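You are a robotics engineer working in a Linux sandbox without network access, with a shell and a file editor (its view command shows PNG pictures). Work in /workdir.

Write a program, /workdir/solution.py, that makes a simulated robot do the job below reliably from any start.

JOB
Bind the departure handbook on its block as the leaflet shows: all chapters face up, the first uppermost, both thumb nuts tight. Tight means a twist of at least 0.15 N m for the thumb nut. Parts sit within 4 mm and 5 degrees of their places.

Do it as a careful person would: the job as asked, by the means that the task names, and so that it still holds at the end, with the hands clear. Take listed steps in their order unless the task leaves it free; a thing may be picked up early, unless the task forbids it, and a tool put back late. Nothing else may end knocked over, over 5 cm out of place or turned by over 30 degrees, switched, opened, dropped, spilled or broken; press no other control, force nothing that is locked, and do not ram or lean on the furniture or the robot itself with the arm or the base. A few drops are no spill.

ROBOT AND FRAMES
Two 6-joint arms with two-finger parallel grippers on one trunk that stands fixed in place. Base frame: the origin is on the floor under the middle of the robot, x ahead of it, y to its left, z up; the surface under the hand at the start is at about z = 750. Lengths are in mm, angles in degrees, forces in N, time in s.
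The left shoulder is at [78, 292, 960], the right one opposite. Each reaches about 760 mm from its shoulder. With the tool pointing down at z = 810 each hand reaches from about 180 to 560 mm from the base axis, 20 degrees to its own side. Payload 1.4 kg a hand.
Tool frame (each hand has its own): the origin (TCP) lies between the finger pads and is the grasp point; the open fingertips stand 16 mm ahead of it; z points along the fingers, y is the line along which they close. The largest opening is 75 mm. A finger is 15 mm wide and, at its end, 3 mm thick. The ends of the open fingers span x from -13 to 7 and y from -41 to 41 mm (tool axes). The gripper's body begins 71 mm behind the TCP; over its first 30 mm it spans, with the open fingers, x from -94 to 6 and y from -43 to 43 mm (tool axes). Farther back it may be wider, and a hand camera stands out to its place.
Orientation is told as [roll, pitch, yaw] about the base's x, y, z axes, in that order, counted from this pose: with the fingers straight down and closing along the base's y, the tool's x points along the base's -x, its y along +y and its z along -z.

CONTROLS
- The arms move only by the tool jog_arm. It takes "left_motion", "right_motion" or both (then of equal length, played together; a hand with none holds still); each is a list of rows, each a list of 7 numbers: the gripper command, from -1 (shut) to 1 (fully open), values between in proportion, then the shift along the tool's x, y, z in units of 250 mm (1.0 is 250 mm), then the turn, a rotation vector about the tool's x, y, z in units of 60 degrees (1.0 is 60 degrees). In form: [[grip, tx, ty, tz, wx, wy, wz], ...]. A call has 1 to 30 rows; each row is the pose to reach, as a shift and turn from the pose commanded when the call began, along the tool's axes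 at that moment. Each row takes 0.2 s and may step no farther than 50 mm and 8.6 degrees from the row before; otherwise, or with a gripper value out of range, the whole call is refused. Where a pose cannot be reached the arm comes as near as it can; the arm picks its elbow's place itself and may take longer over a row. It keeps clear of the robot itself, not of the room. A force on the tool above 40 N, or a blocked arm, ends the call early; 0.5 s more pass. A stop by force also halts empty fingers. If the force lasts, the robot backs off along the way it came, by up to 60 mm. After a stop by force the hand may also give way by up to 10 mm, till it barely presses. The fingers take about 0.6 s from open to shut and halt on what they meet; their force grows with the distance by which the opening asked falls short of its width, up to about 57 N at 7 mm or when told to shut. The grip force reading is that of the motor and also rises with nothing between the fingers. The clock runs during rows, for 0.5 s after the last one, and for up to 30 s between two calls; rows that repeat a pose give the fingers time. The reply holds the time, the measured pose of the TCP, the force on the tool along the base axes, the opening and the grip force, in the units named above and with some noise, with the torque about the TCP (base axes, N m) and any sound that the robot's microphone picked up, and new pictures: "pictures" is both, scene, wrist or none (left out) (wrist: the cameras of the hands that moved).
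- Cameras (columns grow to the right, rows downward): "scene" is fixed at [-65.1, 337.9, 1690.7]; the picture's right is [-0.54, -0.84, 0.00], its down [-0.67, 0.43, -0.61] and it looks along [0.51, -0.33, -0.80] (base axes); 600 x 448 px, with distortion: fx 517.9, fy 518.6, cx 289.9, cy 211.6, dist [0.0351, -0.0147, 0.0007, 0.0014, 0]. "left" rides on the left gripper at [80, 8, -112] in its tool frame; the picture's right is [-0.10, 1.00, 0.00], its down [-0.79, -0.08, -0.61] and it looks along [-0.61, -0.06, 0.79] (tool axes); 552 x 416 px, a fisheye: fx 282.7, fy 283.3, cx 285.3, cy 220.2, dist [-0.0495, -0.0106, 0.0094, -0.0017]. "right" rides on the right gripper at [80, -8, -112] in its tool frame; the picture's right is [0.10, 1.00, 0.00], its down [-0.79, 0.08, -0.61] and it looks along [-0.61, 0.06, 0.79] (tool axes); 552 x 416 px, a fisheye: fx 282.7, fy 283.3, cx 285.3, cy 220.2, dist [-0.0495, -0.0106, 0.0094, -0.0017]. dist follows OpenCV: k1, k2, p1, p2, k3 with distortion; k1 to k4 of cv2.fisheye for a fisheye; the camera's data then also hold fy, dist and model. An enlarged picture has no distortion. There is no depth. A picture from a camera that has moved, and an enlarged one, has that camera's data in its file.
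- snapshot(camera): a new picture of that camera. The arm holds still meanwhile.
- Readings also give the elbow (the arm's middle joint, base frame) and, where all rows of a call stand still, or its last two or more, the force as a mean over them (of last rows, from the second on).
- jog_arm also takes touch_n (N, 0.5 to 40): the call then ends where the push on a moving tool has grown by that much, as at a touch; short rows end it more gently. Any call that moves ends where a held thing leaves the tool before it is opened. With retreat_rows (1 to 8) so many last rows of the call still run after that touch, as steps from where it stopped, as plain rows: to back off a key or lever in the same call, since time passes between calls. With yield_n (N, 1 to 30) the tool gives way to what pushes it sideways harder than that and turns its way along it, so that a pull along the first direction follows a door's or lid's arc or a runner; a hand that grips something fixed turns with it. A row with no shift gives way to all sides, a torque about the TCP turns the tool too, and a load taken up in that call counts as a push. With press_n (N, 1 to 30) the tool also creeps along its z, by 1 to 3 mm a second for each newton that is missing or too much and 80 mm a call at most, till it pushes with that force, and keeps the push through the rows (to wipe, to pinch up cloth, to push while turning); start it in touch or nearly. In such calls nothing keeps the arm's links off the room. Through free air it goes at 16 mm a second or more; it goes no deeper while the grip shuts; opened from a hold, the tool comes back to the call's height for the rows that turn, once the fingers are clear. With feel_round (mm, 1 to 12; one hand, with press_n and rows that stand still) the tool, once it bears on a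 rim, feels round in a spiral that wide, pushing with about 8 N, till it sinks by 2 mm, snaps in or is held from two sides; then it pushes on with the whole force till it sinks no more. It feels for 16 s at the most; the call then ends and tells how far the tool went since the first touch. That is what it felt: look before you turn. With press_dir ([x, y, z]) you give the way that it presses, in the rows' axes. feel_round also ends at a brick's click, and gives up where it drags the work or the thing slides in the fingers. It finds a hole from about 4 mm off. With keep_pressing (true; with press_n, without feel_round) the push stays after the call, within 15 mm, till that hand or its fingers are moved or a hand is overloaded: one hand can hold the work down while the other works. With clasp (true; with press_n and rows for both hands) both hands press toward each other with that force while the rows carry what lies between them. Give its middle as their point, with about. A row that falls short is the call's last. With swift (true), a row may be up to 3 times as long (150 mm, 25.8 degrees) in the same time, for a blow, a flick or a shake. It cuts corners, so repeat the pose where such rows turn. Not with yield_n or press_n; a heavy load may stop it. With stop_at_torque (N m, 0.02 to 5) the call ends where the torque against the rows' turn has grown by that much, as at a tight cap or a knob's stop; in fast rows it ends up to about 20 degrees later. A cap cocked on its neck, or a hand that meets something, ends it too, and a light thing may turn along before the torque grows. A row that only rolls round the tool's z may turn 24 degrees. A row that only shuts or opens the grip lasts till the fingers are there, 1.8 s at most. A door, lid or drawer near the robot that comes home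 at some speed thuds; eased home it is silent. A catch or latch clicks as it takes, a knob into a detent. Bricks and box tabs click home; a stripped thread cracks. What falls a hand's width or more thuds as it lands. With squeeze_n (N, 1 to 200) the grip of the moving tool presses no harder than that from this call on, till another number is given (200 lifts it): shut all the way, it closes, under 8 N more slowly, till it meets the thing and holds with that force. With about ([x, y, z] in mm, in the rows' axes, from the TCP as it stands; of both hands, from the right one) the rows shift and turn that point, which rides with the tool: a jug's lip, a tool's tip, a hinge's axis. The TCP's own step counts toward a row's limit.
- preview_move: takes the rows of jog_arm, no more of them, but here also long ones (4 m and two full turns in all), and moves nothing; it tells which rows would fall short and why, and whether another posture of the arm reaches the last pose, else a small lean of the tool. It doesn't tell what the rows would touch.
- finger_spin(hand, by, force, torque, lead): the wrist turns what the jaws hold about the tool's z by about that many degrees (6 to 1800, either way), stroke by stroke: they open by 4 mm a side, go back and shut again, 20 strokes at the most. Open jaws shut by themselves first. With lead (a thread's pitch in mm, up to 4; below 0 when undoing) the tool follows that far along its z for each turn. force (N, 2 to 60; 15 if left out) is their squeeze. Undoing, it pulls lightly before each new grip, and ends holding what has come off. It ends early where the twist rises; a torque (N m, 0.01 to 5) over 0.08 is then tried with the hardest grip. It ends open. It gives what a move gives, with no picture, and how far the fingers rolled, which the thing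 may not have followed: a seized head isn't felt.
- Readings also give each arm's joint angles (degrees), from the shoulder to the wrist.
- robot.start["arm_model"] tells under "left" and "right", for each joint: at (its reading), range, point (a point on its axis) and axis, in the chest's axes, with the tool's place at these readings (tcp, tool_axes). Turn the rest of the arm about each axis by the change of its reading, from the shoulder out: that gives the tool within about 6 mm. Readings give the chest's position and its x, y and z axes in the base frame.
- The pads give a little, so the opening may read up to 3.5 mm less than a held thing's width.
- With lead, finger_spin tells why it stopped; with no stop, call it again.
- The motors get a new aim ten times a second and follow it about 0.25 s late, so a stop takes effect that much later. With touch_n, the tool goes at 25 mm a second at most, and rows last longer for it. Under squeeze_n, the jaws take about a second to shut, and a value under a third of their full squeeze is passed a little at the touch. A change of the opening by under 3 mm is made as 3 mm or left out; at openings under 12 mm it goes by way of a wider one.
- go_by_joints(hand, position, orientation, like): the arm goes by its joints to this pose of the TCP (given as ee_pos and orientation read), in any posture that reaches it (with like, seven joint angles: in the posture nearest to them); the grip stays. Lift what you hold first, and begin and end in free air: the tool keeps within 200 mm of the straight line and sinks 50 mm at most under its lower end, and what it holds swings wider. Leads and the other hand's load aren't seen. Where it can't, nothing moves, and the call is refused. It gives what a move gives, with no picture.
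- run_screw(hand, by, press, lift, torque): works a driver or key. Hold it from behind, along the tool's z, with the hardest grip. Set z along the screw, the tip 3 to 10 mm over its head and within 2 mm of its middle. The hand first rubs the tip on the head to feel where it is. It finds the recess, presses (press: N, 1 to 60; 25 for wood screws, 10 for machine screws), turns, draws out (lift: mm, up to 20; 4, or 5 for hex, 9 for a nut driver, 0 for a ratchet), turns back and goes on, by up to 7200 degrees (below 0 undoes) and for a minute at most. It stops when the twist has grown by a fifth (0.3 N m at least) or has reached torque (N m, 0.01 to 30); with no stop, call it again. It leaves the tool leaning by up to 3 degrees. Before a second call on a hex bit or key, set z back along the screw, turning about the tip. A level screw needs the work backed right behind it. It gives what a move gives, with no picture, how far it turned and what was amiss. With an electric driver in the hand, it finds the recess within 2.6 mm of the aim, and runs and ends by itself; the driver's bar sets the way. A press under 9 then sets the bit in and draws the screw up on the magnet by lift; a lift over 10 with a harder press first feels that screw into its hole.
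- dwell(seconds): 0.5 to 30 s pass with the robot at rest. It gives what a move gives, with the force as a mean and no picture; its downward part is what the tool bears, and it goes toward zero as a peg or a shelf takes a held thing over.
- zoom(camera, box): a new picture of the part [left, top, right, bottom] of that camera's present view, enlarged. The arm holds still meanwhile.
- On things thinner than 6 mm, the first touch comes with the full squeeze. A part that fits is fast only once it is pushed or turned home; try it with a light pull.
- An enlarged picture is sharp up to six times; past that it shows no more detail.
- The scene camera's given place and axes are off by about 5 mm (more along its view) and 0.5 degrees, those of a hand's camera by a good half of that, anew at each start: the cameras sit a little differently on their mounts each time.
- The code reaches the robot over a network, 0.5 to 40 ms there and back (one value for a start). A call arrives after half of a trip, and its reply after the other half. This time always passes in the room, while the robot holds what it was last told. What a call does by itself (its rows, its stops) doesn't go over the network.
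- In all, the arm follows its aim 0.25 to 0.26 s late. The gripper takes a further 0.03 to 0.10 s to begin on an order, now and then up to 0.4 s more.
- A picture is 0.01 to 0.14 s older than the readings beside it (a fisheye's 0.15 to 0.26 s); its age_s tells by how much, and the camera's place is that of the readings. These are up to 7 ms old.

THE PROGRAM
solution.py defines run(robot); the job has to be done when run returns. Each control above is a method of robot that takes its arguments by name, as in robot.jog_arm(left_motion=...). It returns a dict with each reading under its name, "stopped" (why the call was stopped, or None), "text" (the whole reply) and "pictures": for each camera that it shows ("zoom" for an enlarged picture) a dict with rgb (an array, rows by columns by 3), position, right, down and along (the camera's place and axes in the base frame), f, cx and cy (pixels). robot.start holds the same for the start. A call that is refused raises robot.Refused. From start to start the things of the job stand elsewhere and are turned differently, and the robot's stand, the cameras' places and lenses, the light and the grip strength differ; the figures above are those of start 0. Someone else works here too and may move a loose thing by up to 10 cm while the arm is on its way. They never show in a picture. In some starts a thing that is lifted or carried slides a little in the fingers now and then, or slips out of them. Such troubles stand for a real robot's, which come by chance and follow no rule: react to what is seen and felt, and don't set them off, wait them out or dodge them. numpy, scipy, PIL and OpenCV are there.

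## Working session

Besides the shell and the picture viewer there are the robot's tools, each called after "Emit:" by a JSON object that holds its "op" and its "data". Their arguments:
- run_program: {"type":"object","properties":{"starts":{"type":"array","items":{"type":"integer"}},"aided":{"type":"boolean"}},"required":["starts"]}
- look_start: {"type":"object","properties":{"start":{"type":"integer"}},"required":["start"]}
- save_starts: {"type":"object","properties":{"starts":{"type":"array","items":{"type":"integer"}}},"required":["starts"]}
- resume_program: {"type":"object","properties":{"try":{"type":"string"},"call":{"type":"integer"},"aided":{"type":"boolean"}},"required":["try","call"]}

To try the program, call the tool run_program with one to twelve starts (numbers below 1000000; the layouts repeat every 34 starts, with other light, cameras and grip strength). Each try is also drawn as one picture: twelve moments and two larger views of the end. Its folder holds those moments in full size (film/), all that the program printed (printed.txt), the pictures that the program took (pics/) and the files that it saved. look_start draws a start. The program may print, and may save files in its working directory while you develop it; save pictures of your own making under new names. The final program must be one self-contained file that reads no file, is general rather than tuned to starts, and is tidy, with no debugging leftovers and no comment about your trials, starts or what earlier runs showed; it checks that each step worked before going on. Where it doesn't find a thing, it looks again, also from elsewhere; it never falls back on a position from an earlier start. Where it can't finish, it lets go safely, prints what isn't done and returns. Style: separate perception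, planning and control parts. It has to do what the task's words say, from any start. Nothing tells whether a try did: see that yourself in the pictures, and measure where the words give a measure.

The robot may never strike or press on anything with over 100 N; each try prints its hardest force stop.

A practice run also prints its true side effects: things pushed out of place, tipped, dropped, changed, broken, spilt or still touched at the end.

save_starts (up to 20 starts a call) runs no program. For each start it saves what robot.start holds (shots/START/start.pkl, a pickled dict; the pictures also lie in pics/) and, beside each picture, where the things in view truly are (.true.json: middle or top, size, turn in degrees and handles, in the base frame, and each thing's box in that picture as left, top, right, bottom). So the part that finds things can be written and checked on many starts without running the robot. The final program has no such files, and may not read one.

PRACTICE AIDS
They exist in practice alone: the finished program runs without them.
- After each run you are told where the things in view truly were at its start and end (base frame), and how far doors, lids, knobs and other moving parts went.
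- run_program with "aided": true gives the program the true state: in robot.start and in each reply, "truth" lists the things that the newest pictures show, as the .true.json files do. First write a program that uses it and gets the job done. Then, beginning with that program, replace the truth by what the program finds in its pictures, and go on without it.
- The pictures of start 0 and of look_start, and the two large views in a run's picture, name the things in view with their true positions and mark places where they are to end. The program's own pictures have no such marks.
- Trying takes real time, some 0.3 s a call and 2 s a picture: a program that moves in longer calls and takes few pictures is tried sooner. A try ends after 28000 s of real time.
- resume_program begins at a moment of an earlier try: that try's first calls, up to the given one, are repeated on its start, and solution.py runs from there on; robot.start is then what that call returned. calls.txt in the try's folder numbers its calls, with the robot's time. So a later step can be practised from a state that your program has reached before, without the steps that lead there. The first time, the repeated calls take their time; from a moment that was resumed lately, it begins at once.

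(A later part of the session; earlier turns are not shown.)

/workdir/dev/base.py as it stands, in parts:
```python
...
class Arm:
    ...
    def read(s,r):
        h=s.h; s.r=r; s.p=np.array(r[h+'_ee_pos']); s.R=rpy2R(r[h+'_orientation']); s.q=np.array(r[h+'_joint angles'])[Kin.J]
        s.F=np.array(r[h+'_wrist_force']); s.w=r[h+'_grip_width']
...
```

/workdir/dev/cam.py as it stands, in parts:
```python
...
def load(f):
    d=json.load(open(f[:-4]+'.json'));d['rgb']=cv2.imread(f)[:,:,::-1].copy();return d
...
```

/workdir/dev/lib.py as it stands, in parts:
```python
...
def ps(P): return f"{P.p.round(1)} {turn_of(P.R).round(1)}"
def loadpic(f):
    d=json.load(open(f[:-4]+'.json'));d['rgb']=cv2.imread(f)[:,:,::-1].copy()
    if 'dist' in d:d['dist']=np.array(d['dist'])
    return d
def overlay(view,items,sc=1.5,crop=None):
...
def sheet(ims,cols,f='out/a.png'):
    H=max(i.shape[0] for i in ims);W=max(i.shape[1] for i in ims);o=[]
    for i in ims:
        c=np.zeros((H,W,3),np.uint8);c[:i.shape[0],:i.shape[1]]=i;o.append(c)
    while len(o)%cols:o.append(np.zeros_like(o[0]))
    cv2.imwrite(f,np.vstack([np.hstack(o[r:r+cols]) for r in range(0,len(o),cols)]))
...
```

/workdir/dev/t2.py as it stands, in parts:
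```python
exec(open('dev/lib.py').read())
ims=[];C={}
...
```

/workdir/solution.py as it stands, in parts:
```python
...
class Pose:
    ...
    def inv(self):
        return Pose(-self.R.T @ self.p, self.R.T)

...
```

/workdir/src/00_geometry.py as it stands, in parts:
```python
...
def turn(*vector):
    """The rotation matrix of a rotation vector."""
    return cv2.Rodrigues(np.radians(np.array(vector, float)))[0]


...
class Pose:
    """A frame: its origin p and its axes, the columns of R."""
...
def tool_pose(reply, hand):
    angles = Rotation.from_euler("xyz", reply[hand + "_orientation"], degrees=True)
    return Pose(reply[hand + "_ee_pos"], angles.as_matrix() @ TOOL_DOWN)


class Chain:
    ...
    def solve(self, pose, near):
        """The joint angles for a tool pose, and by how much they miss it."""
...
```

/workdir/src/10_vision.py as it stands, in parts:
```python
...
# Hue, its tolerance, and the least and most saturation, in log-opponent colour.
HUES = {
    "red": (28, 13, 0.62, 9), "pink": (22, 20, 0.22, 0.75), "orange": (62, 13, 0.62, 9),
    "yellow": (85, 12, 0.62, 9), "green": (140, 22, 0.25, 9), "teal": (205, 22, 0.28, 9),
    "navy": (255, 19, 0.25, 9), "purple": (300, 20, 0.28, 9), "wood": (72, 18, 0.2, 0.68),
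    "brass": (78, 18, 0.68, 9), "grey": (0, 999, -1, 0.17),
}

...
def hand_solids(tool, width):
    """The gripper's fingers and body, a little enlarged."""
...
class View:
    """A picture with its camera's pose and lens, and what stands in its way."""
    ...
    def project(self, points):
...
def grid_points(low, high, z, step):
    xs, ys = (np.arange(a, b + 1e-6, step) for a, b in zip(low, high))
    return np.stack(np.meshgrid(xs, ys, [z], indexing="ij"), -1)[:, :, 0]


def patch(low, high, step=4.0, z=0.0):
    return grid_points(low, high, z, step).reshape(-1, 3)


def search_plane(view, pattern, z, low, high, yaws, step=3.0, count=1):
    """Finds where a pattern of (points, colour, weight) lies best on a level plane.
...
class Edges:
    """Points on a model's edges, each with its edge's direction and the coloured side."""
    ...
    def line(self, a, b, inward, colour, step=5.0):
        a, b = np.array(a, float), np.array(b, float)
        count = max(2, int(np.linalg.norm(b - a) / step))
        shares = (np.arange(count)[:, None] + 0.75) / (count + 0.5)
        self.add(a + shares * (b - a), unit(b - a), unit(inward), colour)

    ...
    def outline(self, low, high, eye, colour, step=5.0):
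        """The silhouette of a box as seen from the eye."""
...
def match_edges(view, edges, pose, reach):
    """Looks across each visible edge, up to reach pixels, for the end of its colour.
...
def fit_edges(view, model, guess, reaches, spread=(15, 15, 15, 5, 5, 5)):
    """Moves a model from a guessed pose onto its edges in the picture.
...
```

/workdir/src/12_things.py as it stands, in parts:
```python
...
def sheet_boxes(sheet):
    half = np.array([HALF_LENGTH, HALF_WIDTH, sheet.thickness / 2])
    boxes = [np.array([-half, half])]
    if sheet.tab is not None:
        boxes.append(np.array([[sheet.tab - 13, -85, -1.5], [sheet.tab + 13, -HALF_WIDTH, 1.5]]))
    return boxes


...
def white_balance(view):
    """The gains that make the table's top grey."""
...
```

View /workdir/out/a.png

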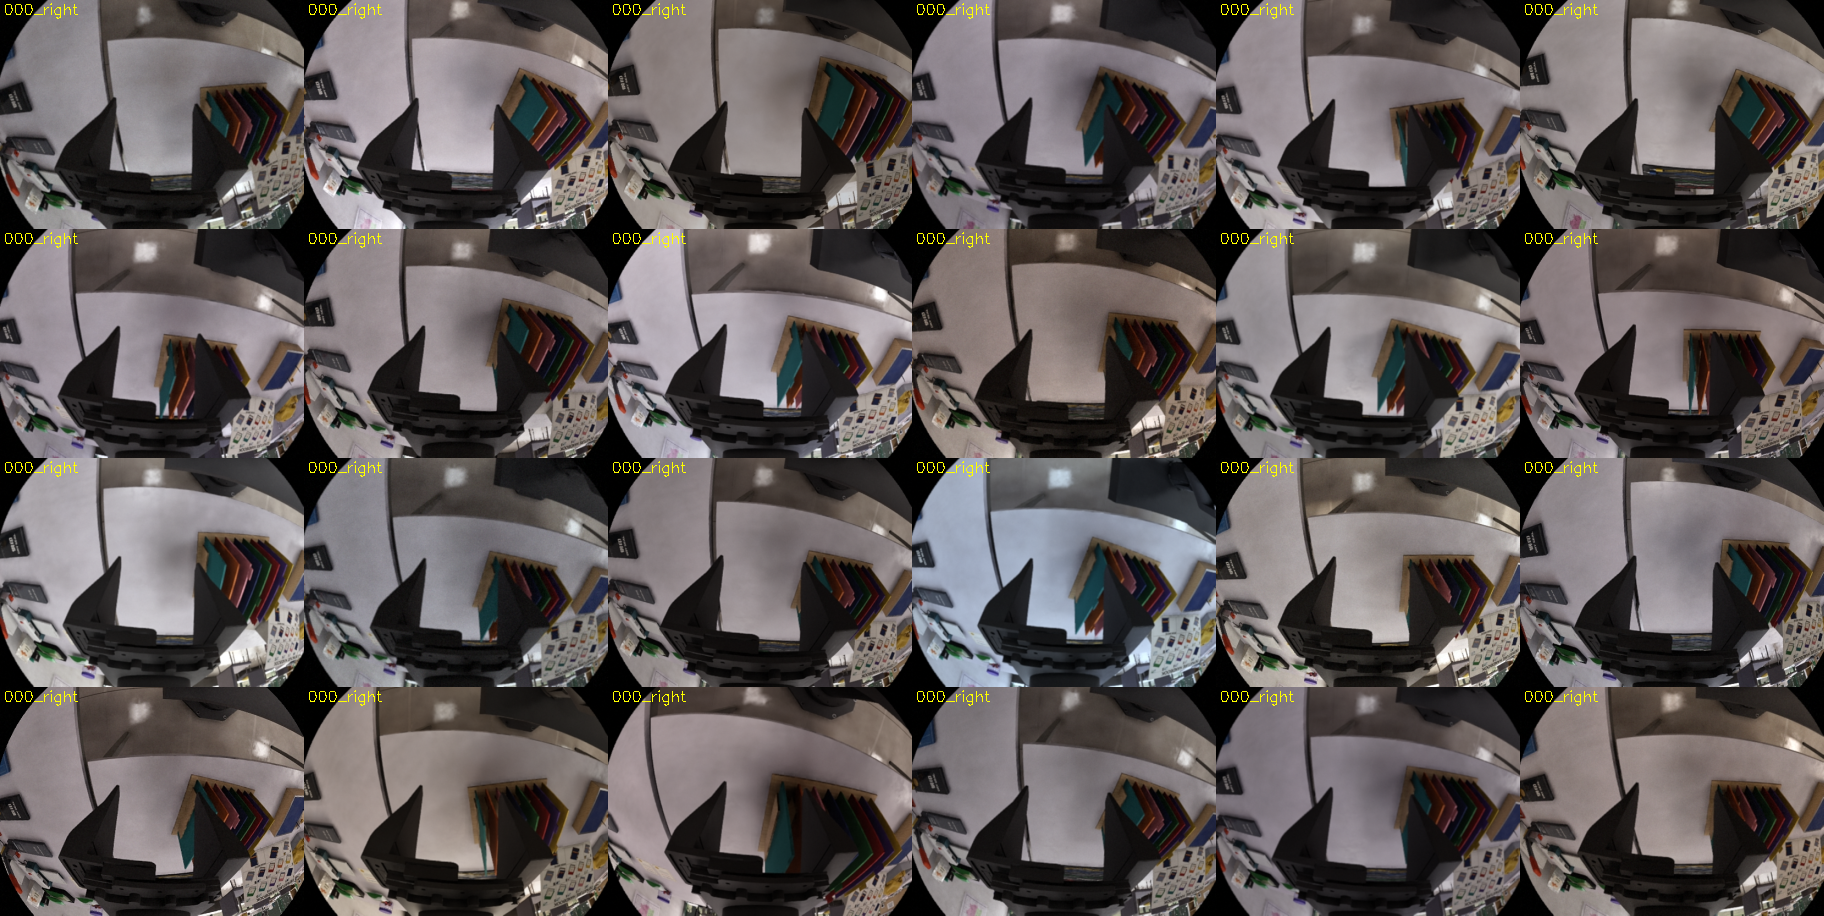

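```bash
cd /workdir && python3 - <<'E'
import re
s=open('src/10_vision.py').read()
a=s.index('HUES = {');b=s.index('}',a)+1
s=s[:a]+'''HUES = {
    "red": (31, 13, 0.45, 9), "pink": (19, 18, 0.13, 0.62), "orange": (62, 13, 0.5, 9),
    "yellow": (84, 11, 0.45, 9), "green": (158, 24, 0.2, 9), "teal": (208, 18, 0.2, 9),
    "navy": (255, 17, 0.2, 9), "purple": (294, 22, 0.22, 9), "wood": (72, 18, 0.2, 0.68),
    "brass": (78, 18, 0.68, 9), "grey": (0, 999, -1, 0.15),
}'''+s[b:]
open('src/10_vision.py','w').write(s)
E
python3 dev/t2.py
```

```text
2 lsurvey [408.2 223.2 812.1] [ 0.2 -0.3 -2.7] 0.97 tool err [-1.  -4.5  0.9] [-0.2  0.3  2.7] 0.13
2 rsurvey [ 372.7 -196.7  903.4] [0.3 1.8 0.5] 0.77 tool err [-2.6 -1.7  0.6] [-0.3 -1.8 -0.5] 1.18
2 station [402.8 218.1 813.1] [ 0.3 -1.4 -2.3] 1.0 tool err [ 4.1  2.  -0.9] [-0.3  1.4  2.3] 0.12
2 rlook [ 374.5 -197.6  901.5] [0.4 1.9 0.6] 0.83 tool err [-3.5 -0.5  1.6] [-0.4 -1.9 -0.6] 1.16
2 rpre [ 374.9 -199.   901.1] [-0.1  1.8  0.6] 0.73 tool err [-2.9 -0.1  2.8] [ 0.1 -1.8 -0.6] 0.13
11 lsurvey [452.5  74.6 804.4] [1.1 3.6 0.9] 0.78 tool err [-2.9 -0.8  0.7] [-1.1 -3.6 -0.9] 0.11
11 rsurvey [ 470.2 -356.7  900.7] [-1.4  1.5  5.3] 0.77 tool err [-1.6  3.1  3.7] [ 1.5 -1.4 -0.3] 1.2
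11 station [454.7  74.4 808.2] [1.9 3.1 0.9] 0.97 tool err [-2.  -1.2  1.7] [-1.9 -3.1 -0.9] 0.13
11 rlook [ 406.1 -360.5  899.2] [-1.   1.5  4.5] 0.47 tool err [63.1  8.2  4.9] [ 1.1 -1.5  0.5] 1.15
11 rpre [ 414.5 -359.2  898.8] [-1.   1.7  4.2] 0.51 tool err [55.5  8.1  6.3] [ 1.  -1.7  0.8] 0.12
15 lsurvey [418.1  58.8 812.2] [-0.7 -3.3 -1.2] 0.85 tool err [-3.6  7.3  4.9] [0.7 3.3 1.2] 0.13
15 rsurvey [ 425.1 -346.3  893.4] [  1.5   1.5 -11.7] 0.75 tool err [-9.6 -0.7  6.1] [-1.7 -1.3 -1.3] 1.16
15 station [420.2  65.6 815.1] [-0.3 -4.1 -1.1] 1.0 tool err [-5.2  2.8 -1.5] [0.3 4.1 1.1] 0.12
15 rlook [ 425.1 -349.9  900.1] [  1.    0.4 -11.5] 0.81 tool err [-10.5   0.7   4.3] [-1.  -0.3 -1.5] 1.14
15 rpre [ 424.3 -354.3  903.6] [ -0.1   0.4 -11.4] 0.72 tool err [-9.7  2.8  0.3] [ 0.  -0.4 -1.6] 0.13
32 lsurvey [443.5 170.  809.5] [ 0.9  2.8 -3.4] 0.98 tool err [ 0.1 -1.8 -1.1] [-0.9 -2.8  3.4] 0.13
32 rsurvey [ 436.6 -239.6  902.4] [-0.3 -1.9 -0.3] 0.75 tool err [-2.6 -4.3  3.9] [ 0.4  1.9 -0.7] 1.17
32 station [449.8 166.6 813.1] [ 0.4  0.9 -2.7] 0.96 tool err [ 0.9  3.9 -0.7] [-0.4 -0.9  2.7] 0.12
32 rlook [ 435.  -241.   903.8] [-0.4 -1.9 -0.2] 0.84 tool err [-3.1 -3.1  1.2] [ 0.5  1.9 -0.8] 1.17
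32 rpre [ 433.3 -241.2  907.5] [-0.5 -2.  -0.5] 0.77 tool err [-2.3 -3.1 -3.8] [ 0.5  2.  -0.5] 0.13
pink [[14.8, 18.68, 24.65], [0.16, 0.24, 0.28], [4.67, 4.79, 5.04]]
purple [[283.76, 294.66, 305.19], [0.27, 0.36, 0.54], [3.25, 4.21, 4.56]]
teal [[206.19, 210.17, 212.44], [0.21, 0.49, 0.65], [3.87, 4.29, 4.58]]
green [[148.67, 162.32, 170.27], [0.28, 0.41, 0.47], [2.9, 4.12, 4.46]]
yellow [[81.05, 82.64, 84.34], [0.39, 0.56, 0.96], [3.9, 4.64, 4.93]]
orange [[58.89, 62.39, 64.44], [0.59, 0.74, 0.87], [4.34, 4.47, 4.71]]
red [[27.3, 30.47, 35.47], [0.47, 0.78, 0.91], [3.4, 4.0, 4.34]]
navy [[253.26, 255.71, 261.1], [0.25, 0.42, 0.5], [3.69, 3.91, 4.3]]
```

View /workdir/out/a.png

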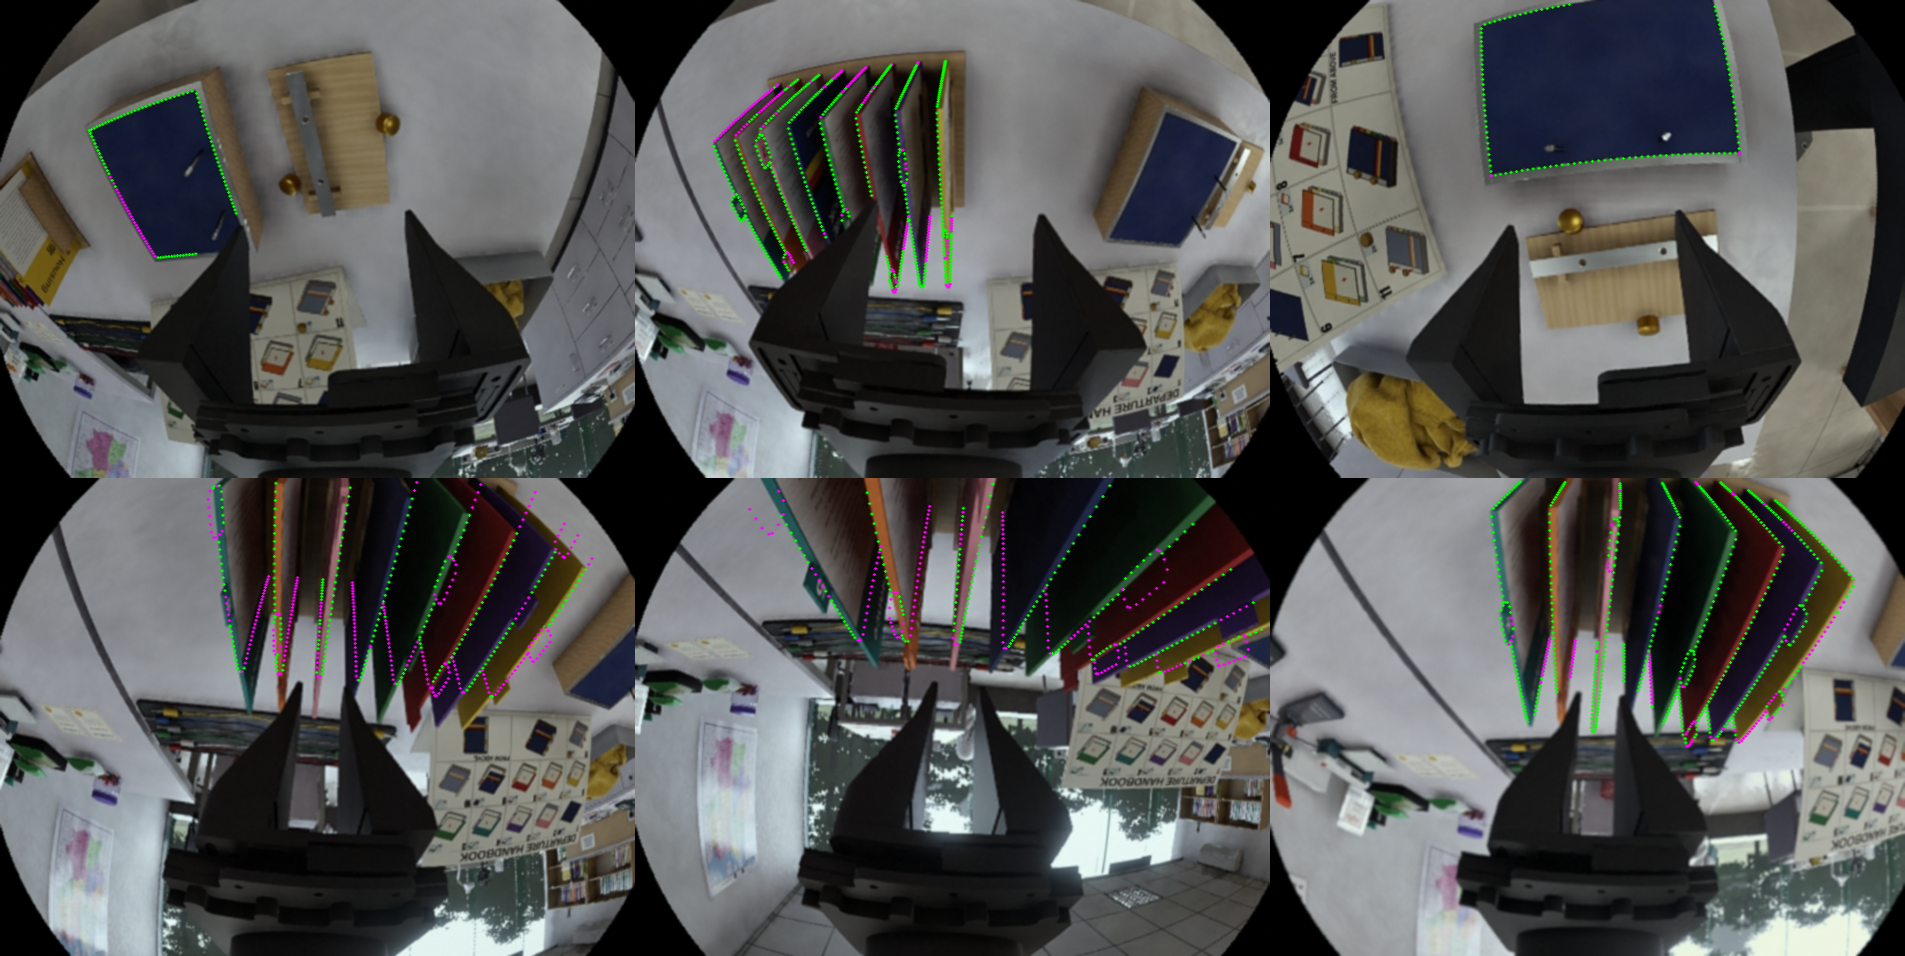

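```bash
cd /workdir && cat > dev/t3.py <<'E'
exec(open('dev/lib.py').read())
sh=SHEETS[0]
def model(eye):
    e=Edges();e.outline(*sheet_boxes(sh)[0],eye,'pink');return e
ims=[]
for st in (4,5):
    fs=sorted(glob.glob(f'runs/007_start{st}/pics/*'))
    l=[f for f in fs if f.endswith('left.png')];z=[f for f in fs if f.endswith('zoom.png')]
    bal=white_balance(View(loadpic(l[0])))
    v=View(loadpic(l[-1]),balance=bal)
    pat=[(patch((36,-70),(102,70)),'pink',1),(patch((-102,55),(102,71)),'pink',1),(patch((-100,-66),(28,48)),'pink',-.7),(patch((-110,79),(110,90)),'pink',-.7),(patch((110,-70),(122,80)),'pink',-.7)]
    g,s=search_plane(v,pat,885,(250,-50),(700,450),range(-15,16,3))[0]
    P,q=fit_edges(v,model,g@Pose(R=turn(-8,0,0)),(24,16,10,6,3,3),(15,15,15,6,6,4));print(ps(g),s,ps(P),q)
    ims.append(overlay(v,[(model,P)],1.6))
    for vv in (v,View(loadpic(z[-2]),balance=bal)):
        G=grid_points((-110,0),(110,80),2,.25);im=vv.at(vv.project(P@G).reshape(*G.shape[:2],2)).transpose(1,0,2)[:,:,::-1].clip(0,255).astype(np.uint8).copy()
        for x in range(-100,101,10):cv2.line(im,((x+110)*4,0),((x+110)*4,8 if x%50 else 16),(0,255,0))
        for y in range(0,80,10):cv2.line(im,(0,y*4),(10,y*4),(0,255,0))
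        ims.append(im)
    for h in HOLES:
        G=grid_points(h[:2]-6,h[:2]+6,2,.04);im=vv.at(vv.project(P@G).reshape(*G.shape[:2],2)).transpose(1,0,2)[:,:,::-1].clip(0,255).astype(np.uint8).copy()
        for r in(3,3.5,4):cv2.circle(im,(150,150),int(r*25),(0,255,0))
        ims[-1]=np.hstack([ims[-1][:301],im]) if 0 else ims[-1]; ims.append(im)
    a=ims[-5];b=np.vstack([ims[-4],ims[-3]]);c=np.vstack(ims[-2:]);ims=ims[:-5]+[a,np.hstack([b[:602],c])]
sheet(ims,2)
E
python3 dev/t3.py
```

```text
[448. 154. 885.] [ 0.  0. -6.] 0.5914674997329712 [452.  153.9 880.2] [-11.6   2.1  -6.7] 0.8591549295774648
[415. 232. 885.] [0. 0. 6.] 0.7630897760391235 [414.3 231.9 883.6] [-7.6 -0.4  5.7] 0.8414634146341463
```

View /workdir/out/a.png

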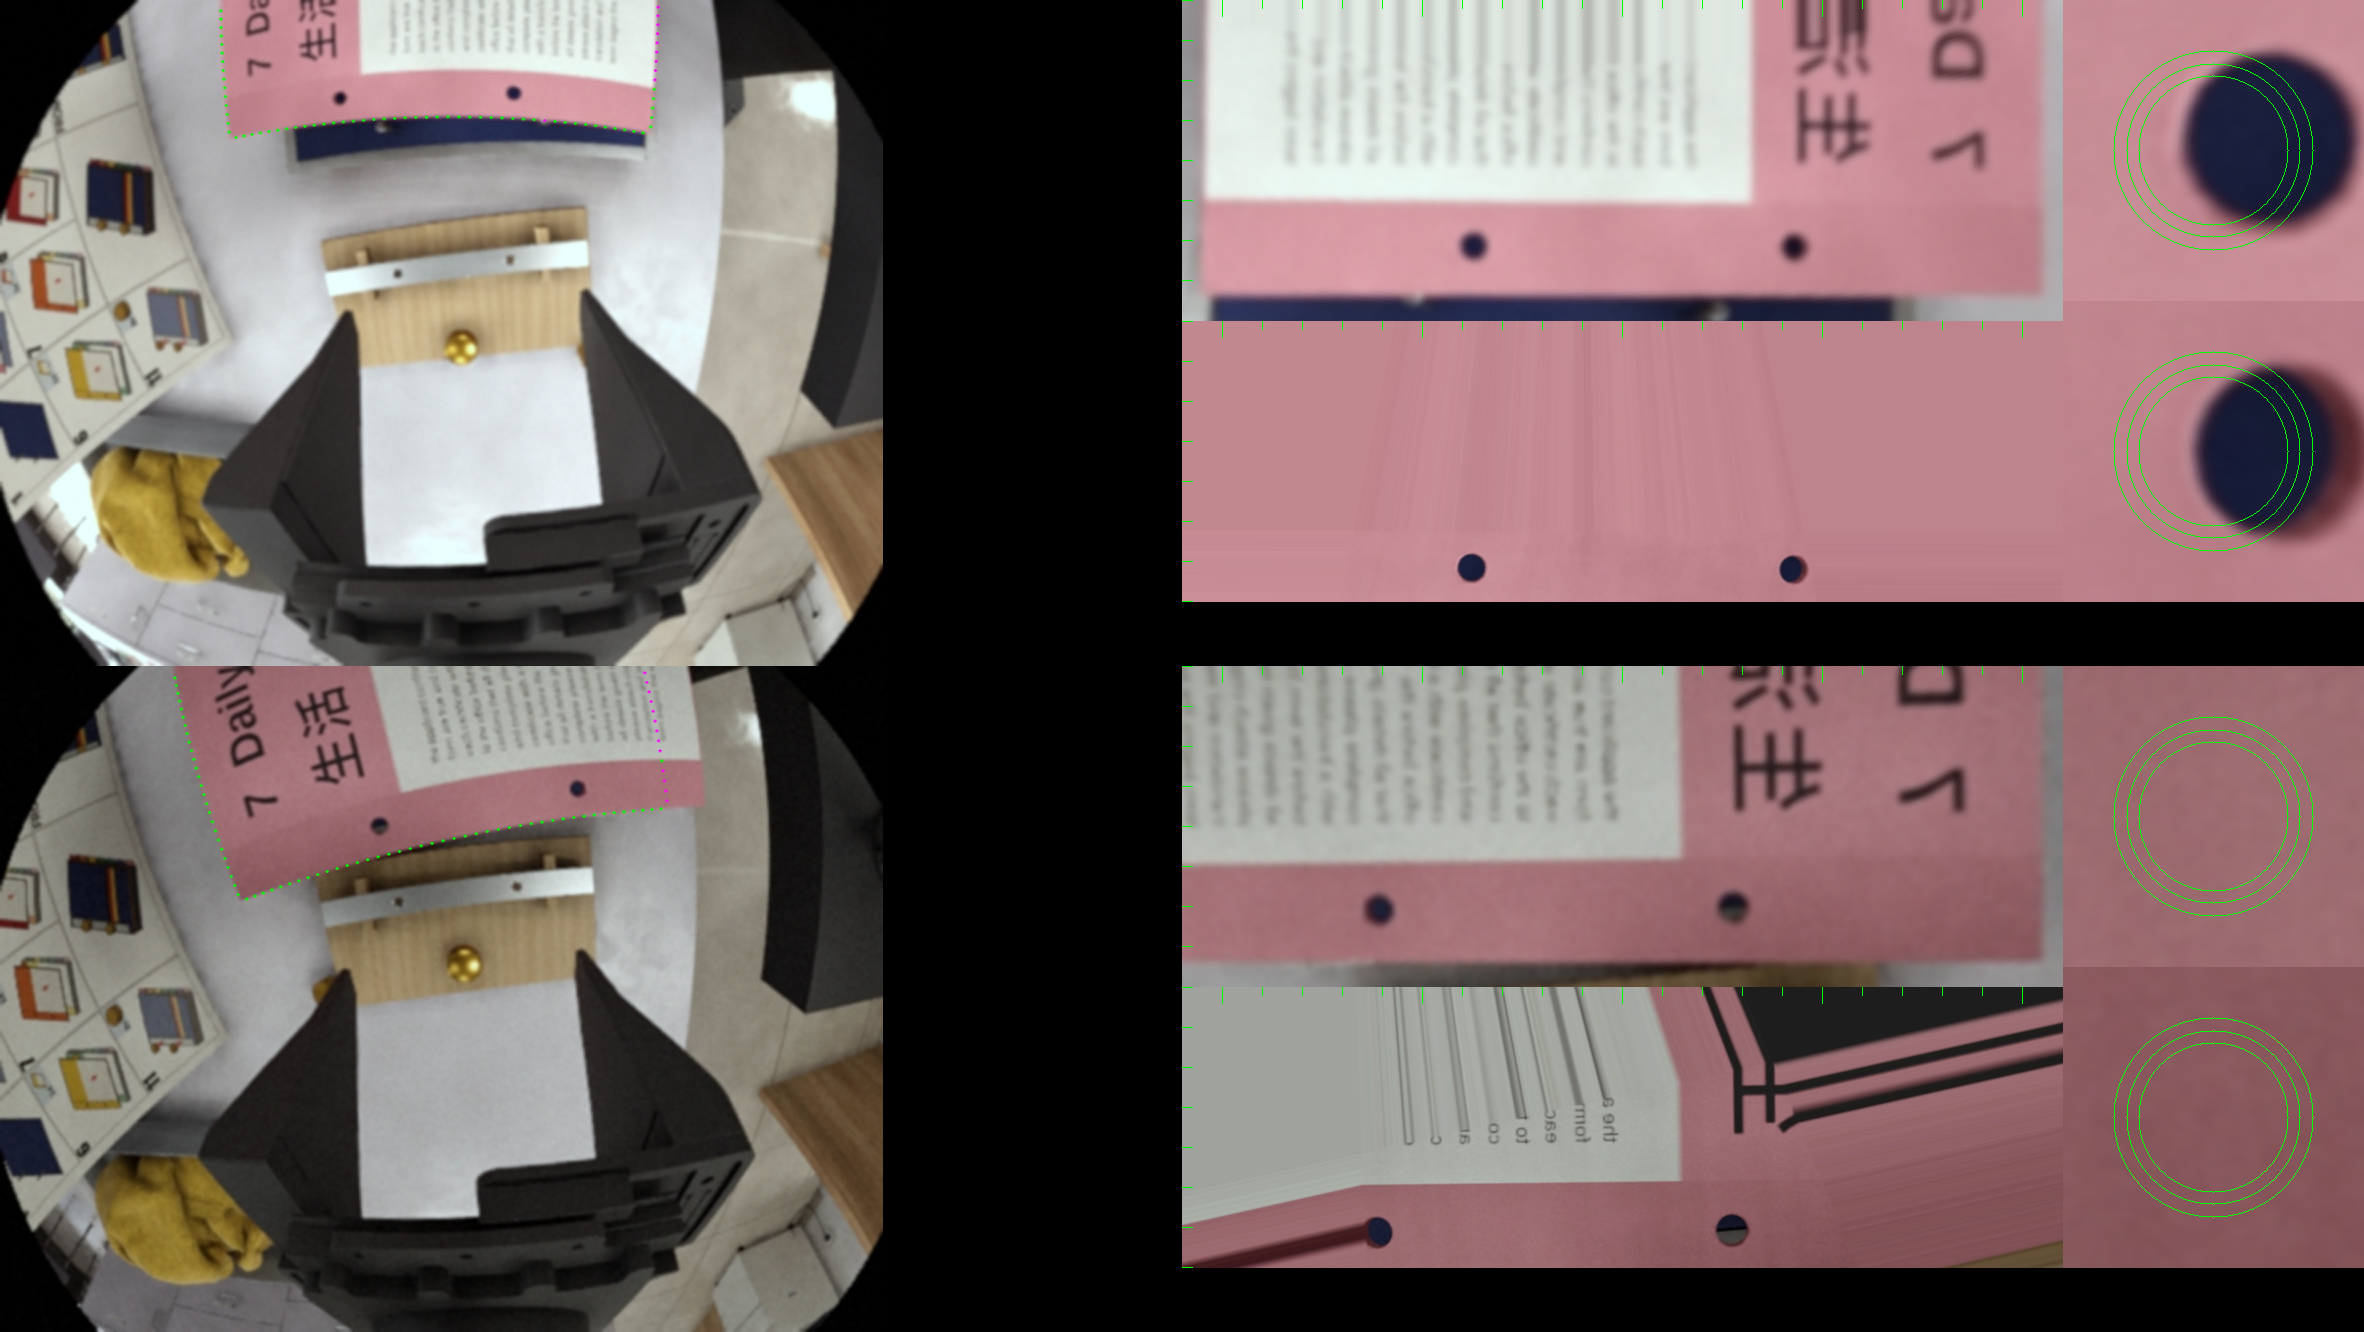

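```bash
cd /workdir && cat > dev/t4.py <<'E'
exec(open('dev/lib.py').read())
ims=[]
for st in(2,11,15,32):
    D=pickle.load(open(f'runs/008_start{st}/shots.pkl','rb'))
    for s in D['shots']:
        if 'tips' in s['tag'] and len(ims)<4:
            tool=Pose(s['p'],s['R']);v=View(s['pic']);sc=1.6
            im=cv2.resize((255*(np.clip(v.rgb[:,:,::-1],0,255)/255)**.6).astype(np.uint8),None,fx=sc,fy=sc,interpolation=cv2.INTER_CUBIC);w=s['width']/2
            for sd in(-1,1):
                for p in([7,w,16],[7,w+3,16],[-13,w,16],[7,w,0],[7,w,-20],[7,w,-40],[0,w,0]):
                    a=v.project(tool@(np.array(p)*[1,sd,1]))[0];cv2.circle(im,tuple(((a+.5)*sc).astype(int).tolist()),2,(0,255,0),-1)
            ims.append(im[130:])
sheet(ims,2)
E
python3 dev/t4.py
```

```text
(no output)
```

View /workdir/out/a.png

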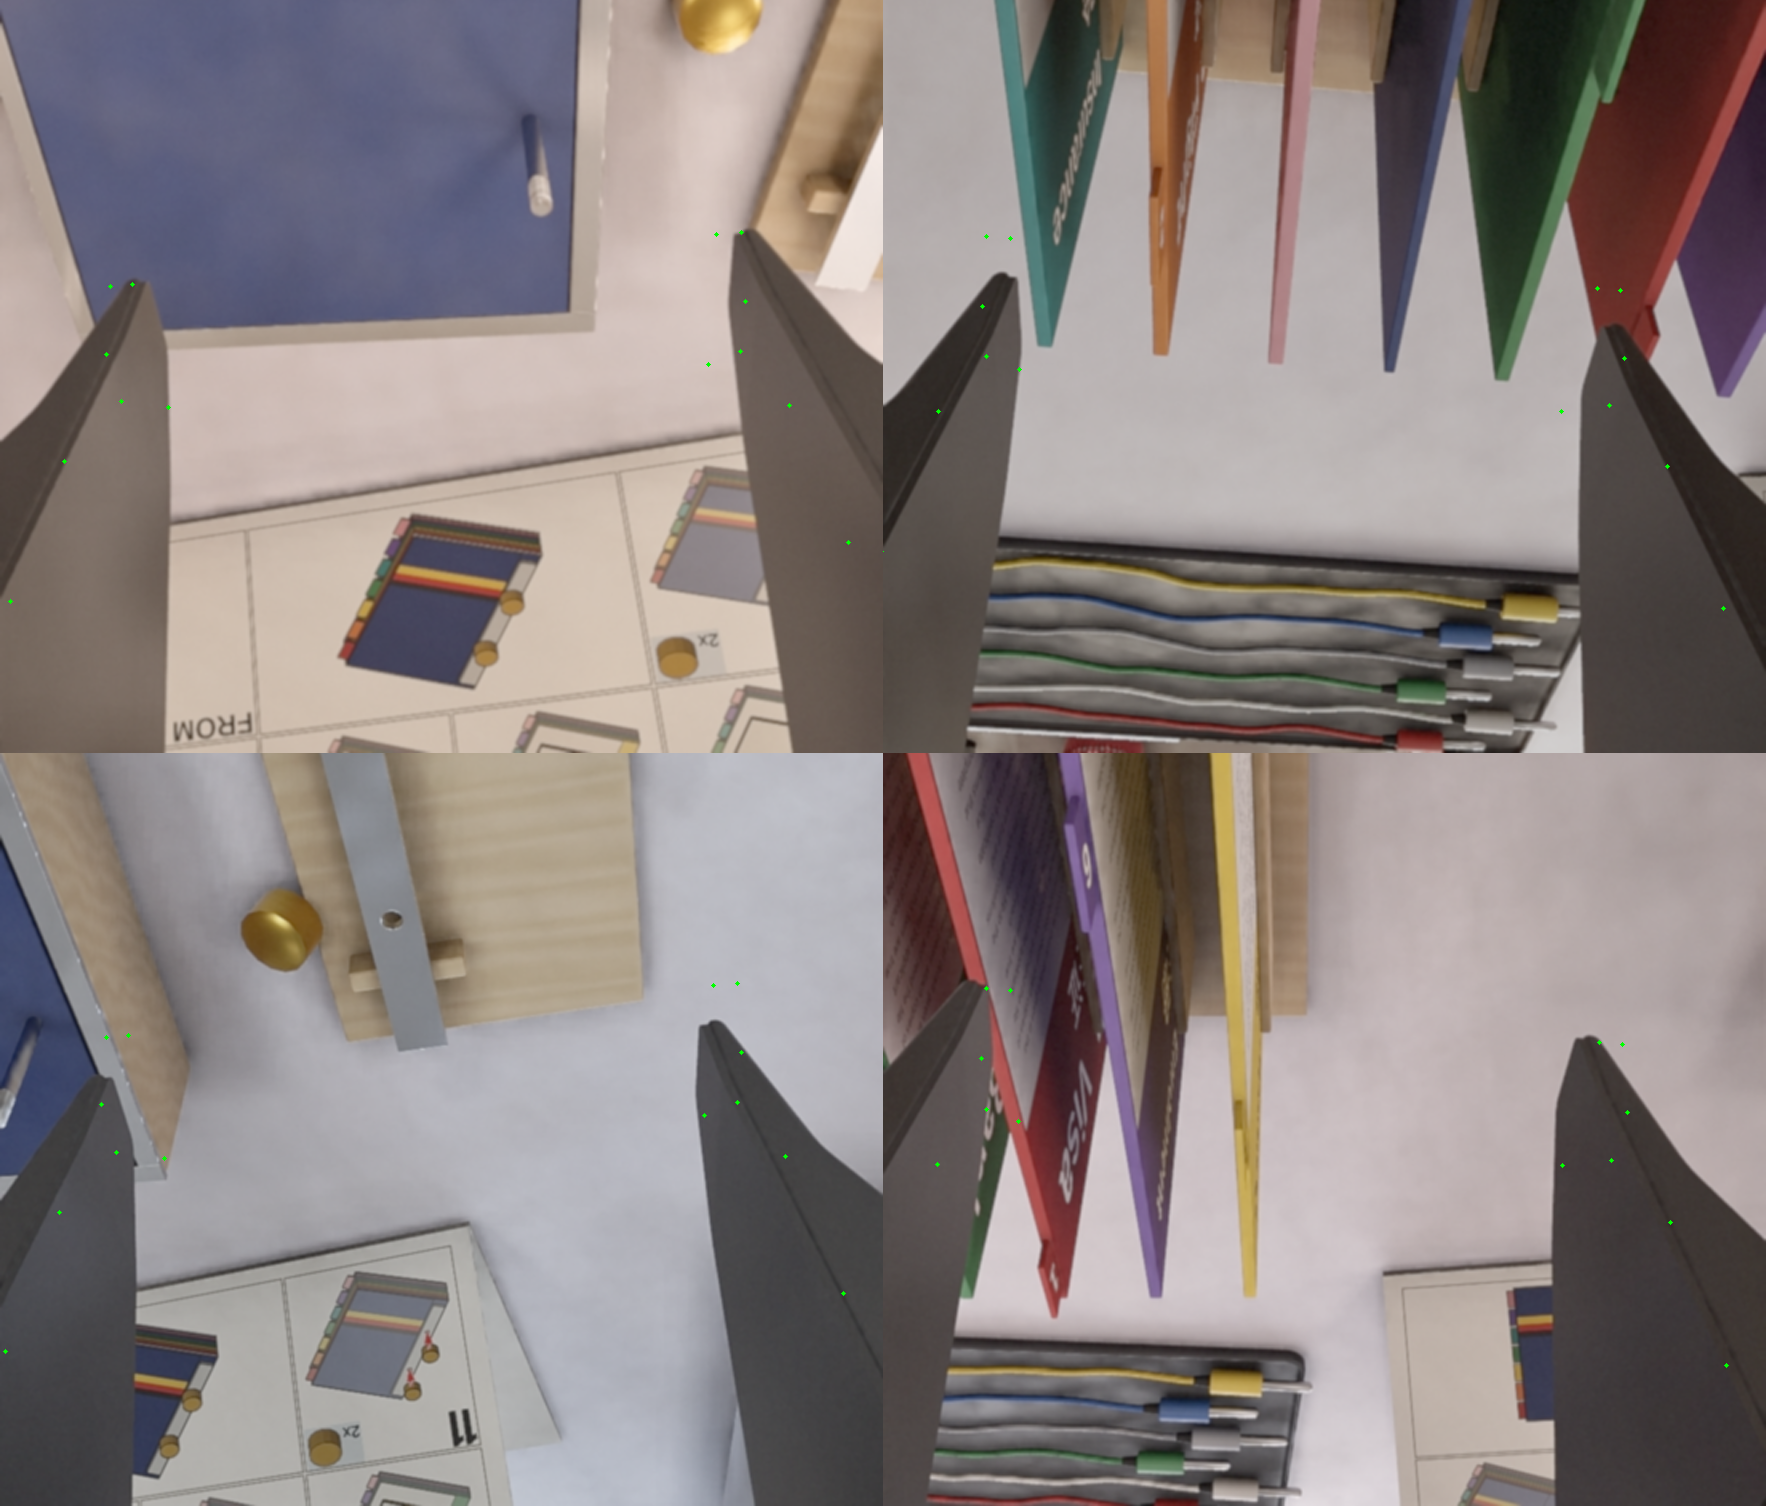

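```bash
cd /workdir && cat > dev/t5.py <<'E'
exec(open('dev/lib.py').read())
V=[]
for st in range(34):
    s=pickle.load(open(f'shots/{st}/start.pkl','rb'))
    for h in('left','right'):
        tool=tool_pose(s,h);sol=hand_solids(tool,75);v=View(s['pictures'][h],balance=white_balance(View(s['pictures'][h],solids=sol)));V.append((st,h,tool,v,s[h+'_grip_width']))
P0=np.array([ 5.,16, -7,15, -40,-13,   2.5,16, 7,-18, 25,-42])
def fm(P,w):
    e=Edges()
    for sd in(-1,1):
        m=np.array([1,sd,1]);o=Y*w/2
        a=[np.array([P[i],0,P[i+1]]) for i in(0,2,4)];b=[np.array([5,P[i],P[i+1]]) for i in(6,8,10)]
        for p,q in zip(a,a[1:]):e.line((p+o)*m,(q+o)*m,Y*sd,'black',2)
        for p,q in zip(b,b[1:]):e.line((p+o)*m,(q+o)*m,-Y*sd,'black',2)
        e.line((a[0]+o)*m,(b[0]+o)*m,-Z,'black',1)
    return lambda eye:e
from scipy.optimize import least_squares
P=P0.copy()
for it in range(5):
    F=[fit_edges(v,fm(P,w),tool,(16,10,6,4),(3,3,3,.3,.3,.3)) for st,h,tool,v,w in V]
    off=np.array([(tool.inv@f).p for (st,h,tool,v,w),(f,q) in zip(V,F)]);print(off.mean(0),off.std(0),np.percentile([q for f,q in F],[0,10,50]))
    rows=[]
    for (st,h,tool,v,w),(f,q) in zip(V,F):
        pts,found,nr,s=match_edges(v,fm(P,w)(0),f,5);f2=f@Pose(-off.mean(0))
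        for p,fo,n,ss in zip(pts,found,nr,s):
            if ss<.5:continue
            inner=abs(abs(p[1])-w/2)<1e-6;dirs=np.array([X,Z]) if inner else np.array([Y,Z])
            J=np.array([v.project(f2@(p+d))[0]-v.project(f2@p)[0] for d in dirs]).T;d=np.linalg.solve(J,fo-v.project(f2@p)[0]);r=p+d@dirs
            rows.append((inner,p[0] if inner else p[2],r[0] if inner else abs(r[1])-w/2,r[2]))
    R=np.array(rows)
    def line(m):
        l=cv2.fitLine(R[m,2:].astype(np.float32),cv2.DIST_HUBER,.3,.01,.01).ravel();return l
    def meet(a,b):t=np.linalg.solve(np.c_[a[:2],-b[:2]],b[2:]-a[2:]);return a[2:]+t[0]*a[:2]
    I=R[:,0]==1
    l1=line(I&(R[:,1]>P[2]));l2=line(I&(R[:,1]<P[2]));l3=line(~I&(R[:,1]>P[9])&(R[:,1]<P[7]-1));l4=line(~I&(R[:,1]<P[9]));tip=np.median(R[~I&(R[:,1]>P[7]-.5),3])
    P=np.r_[meet(l1,np.array([0,1,5,0])),meet(l1,l2),meet(l2,np.array([0,1,-40,0])),meet(l3,np.array([1,0,0,tip])),meet(l3,l4),meet(l4,np.array([1,0,0,-42]))];print(P,tip)
sheet([overlay(v,[(fm(P,w),f)],2.5,(tool.p,(700,330))) for (st,h,tool,v,w),(f,q) in list(zip(V,F))[:6]],2)
print([(st,h,round(q,2),o.round(1)) for (st,h,*_),(f,q),o in zip(V,F,off) if q<.75])
E
python3 dev/t5.py
```

```text
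[ 1.97 -0.51 -2.56] [2.36 1.86 2.64] [0.49 0.55 0.6 ]
[  5.    12.12  -5.54  16.68 -40.   -36.47   3.14  16.02   8.68 -13.57  20.98 -42.  ] 16.02259298993994
[-0.37 -0.53  0.99] [2.46 1.86 2.95] [0.75 0.82 0.93]
[  5.    10.86  -4.4   17.52 -40.   -35.      nan    nan   8.95 -12.93  21.06 -42.  ] nan
numpy/_core/fromnumeric.py:3860: RuntimeWarning: Mean of empty slice.
  return _methods._mean(a, axis=axis, dtype=dtype,
numpy/_core/_methods.py:144: RuntimeWarning: invalid value encountered in scalar divide
  ret = ret.dtype.type(ret / rcount)
Traceback (most recent call last):
  File "/workdir/dev/t5.py", line 20, in <module>
    F=[fit_edges(v,fm(P,w),tool,(16,10,6,4),(3,3,3,.3,.3,.3)) for st,h,tool,v,w in V]
                   ~~^^^^^
  File "/workdir/dev/t5.py", line 14, in fm
    for p,q in zip(b,b[1:]):e.line((p+o)*m,(q+o)*m,-Y*sd,'black',2)
                            ~~~~~~^^^^^^^^^^^^^^^^^^^^^^^^^^^^^^^^^
  File "/workdir/src/10_vision.py", line 156, in line
    count = max(2, int(np.linalg.norm(b - a) / step))
                   ~~~^^^^^^^^^^^^^^^^^^^^^^^^^^^^^^
ValueError: cannot convert float NaN to integer
```

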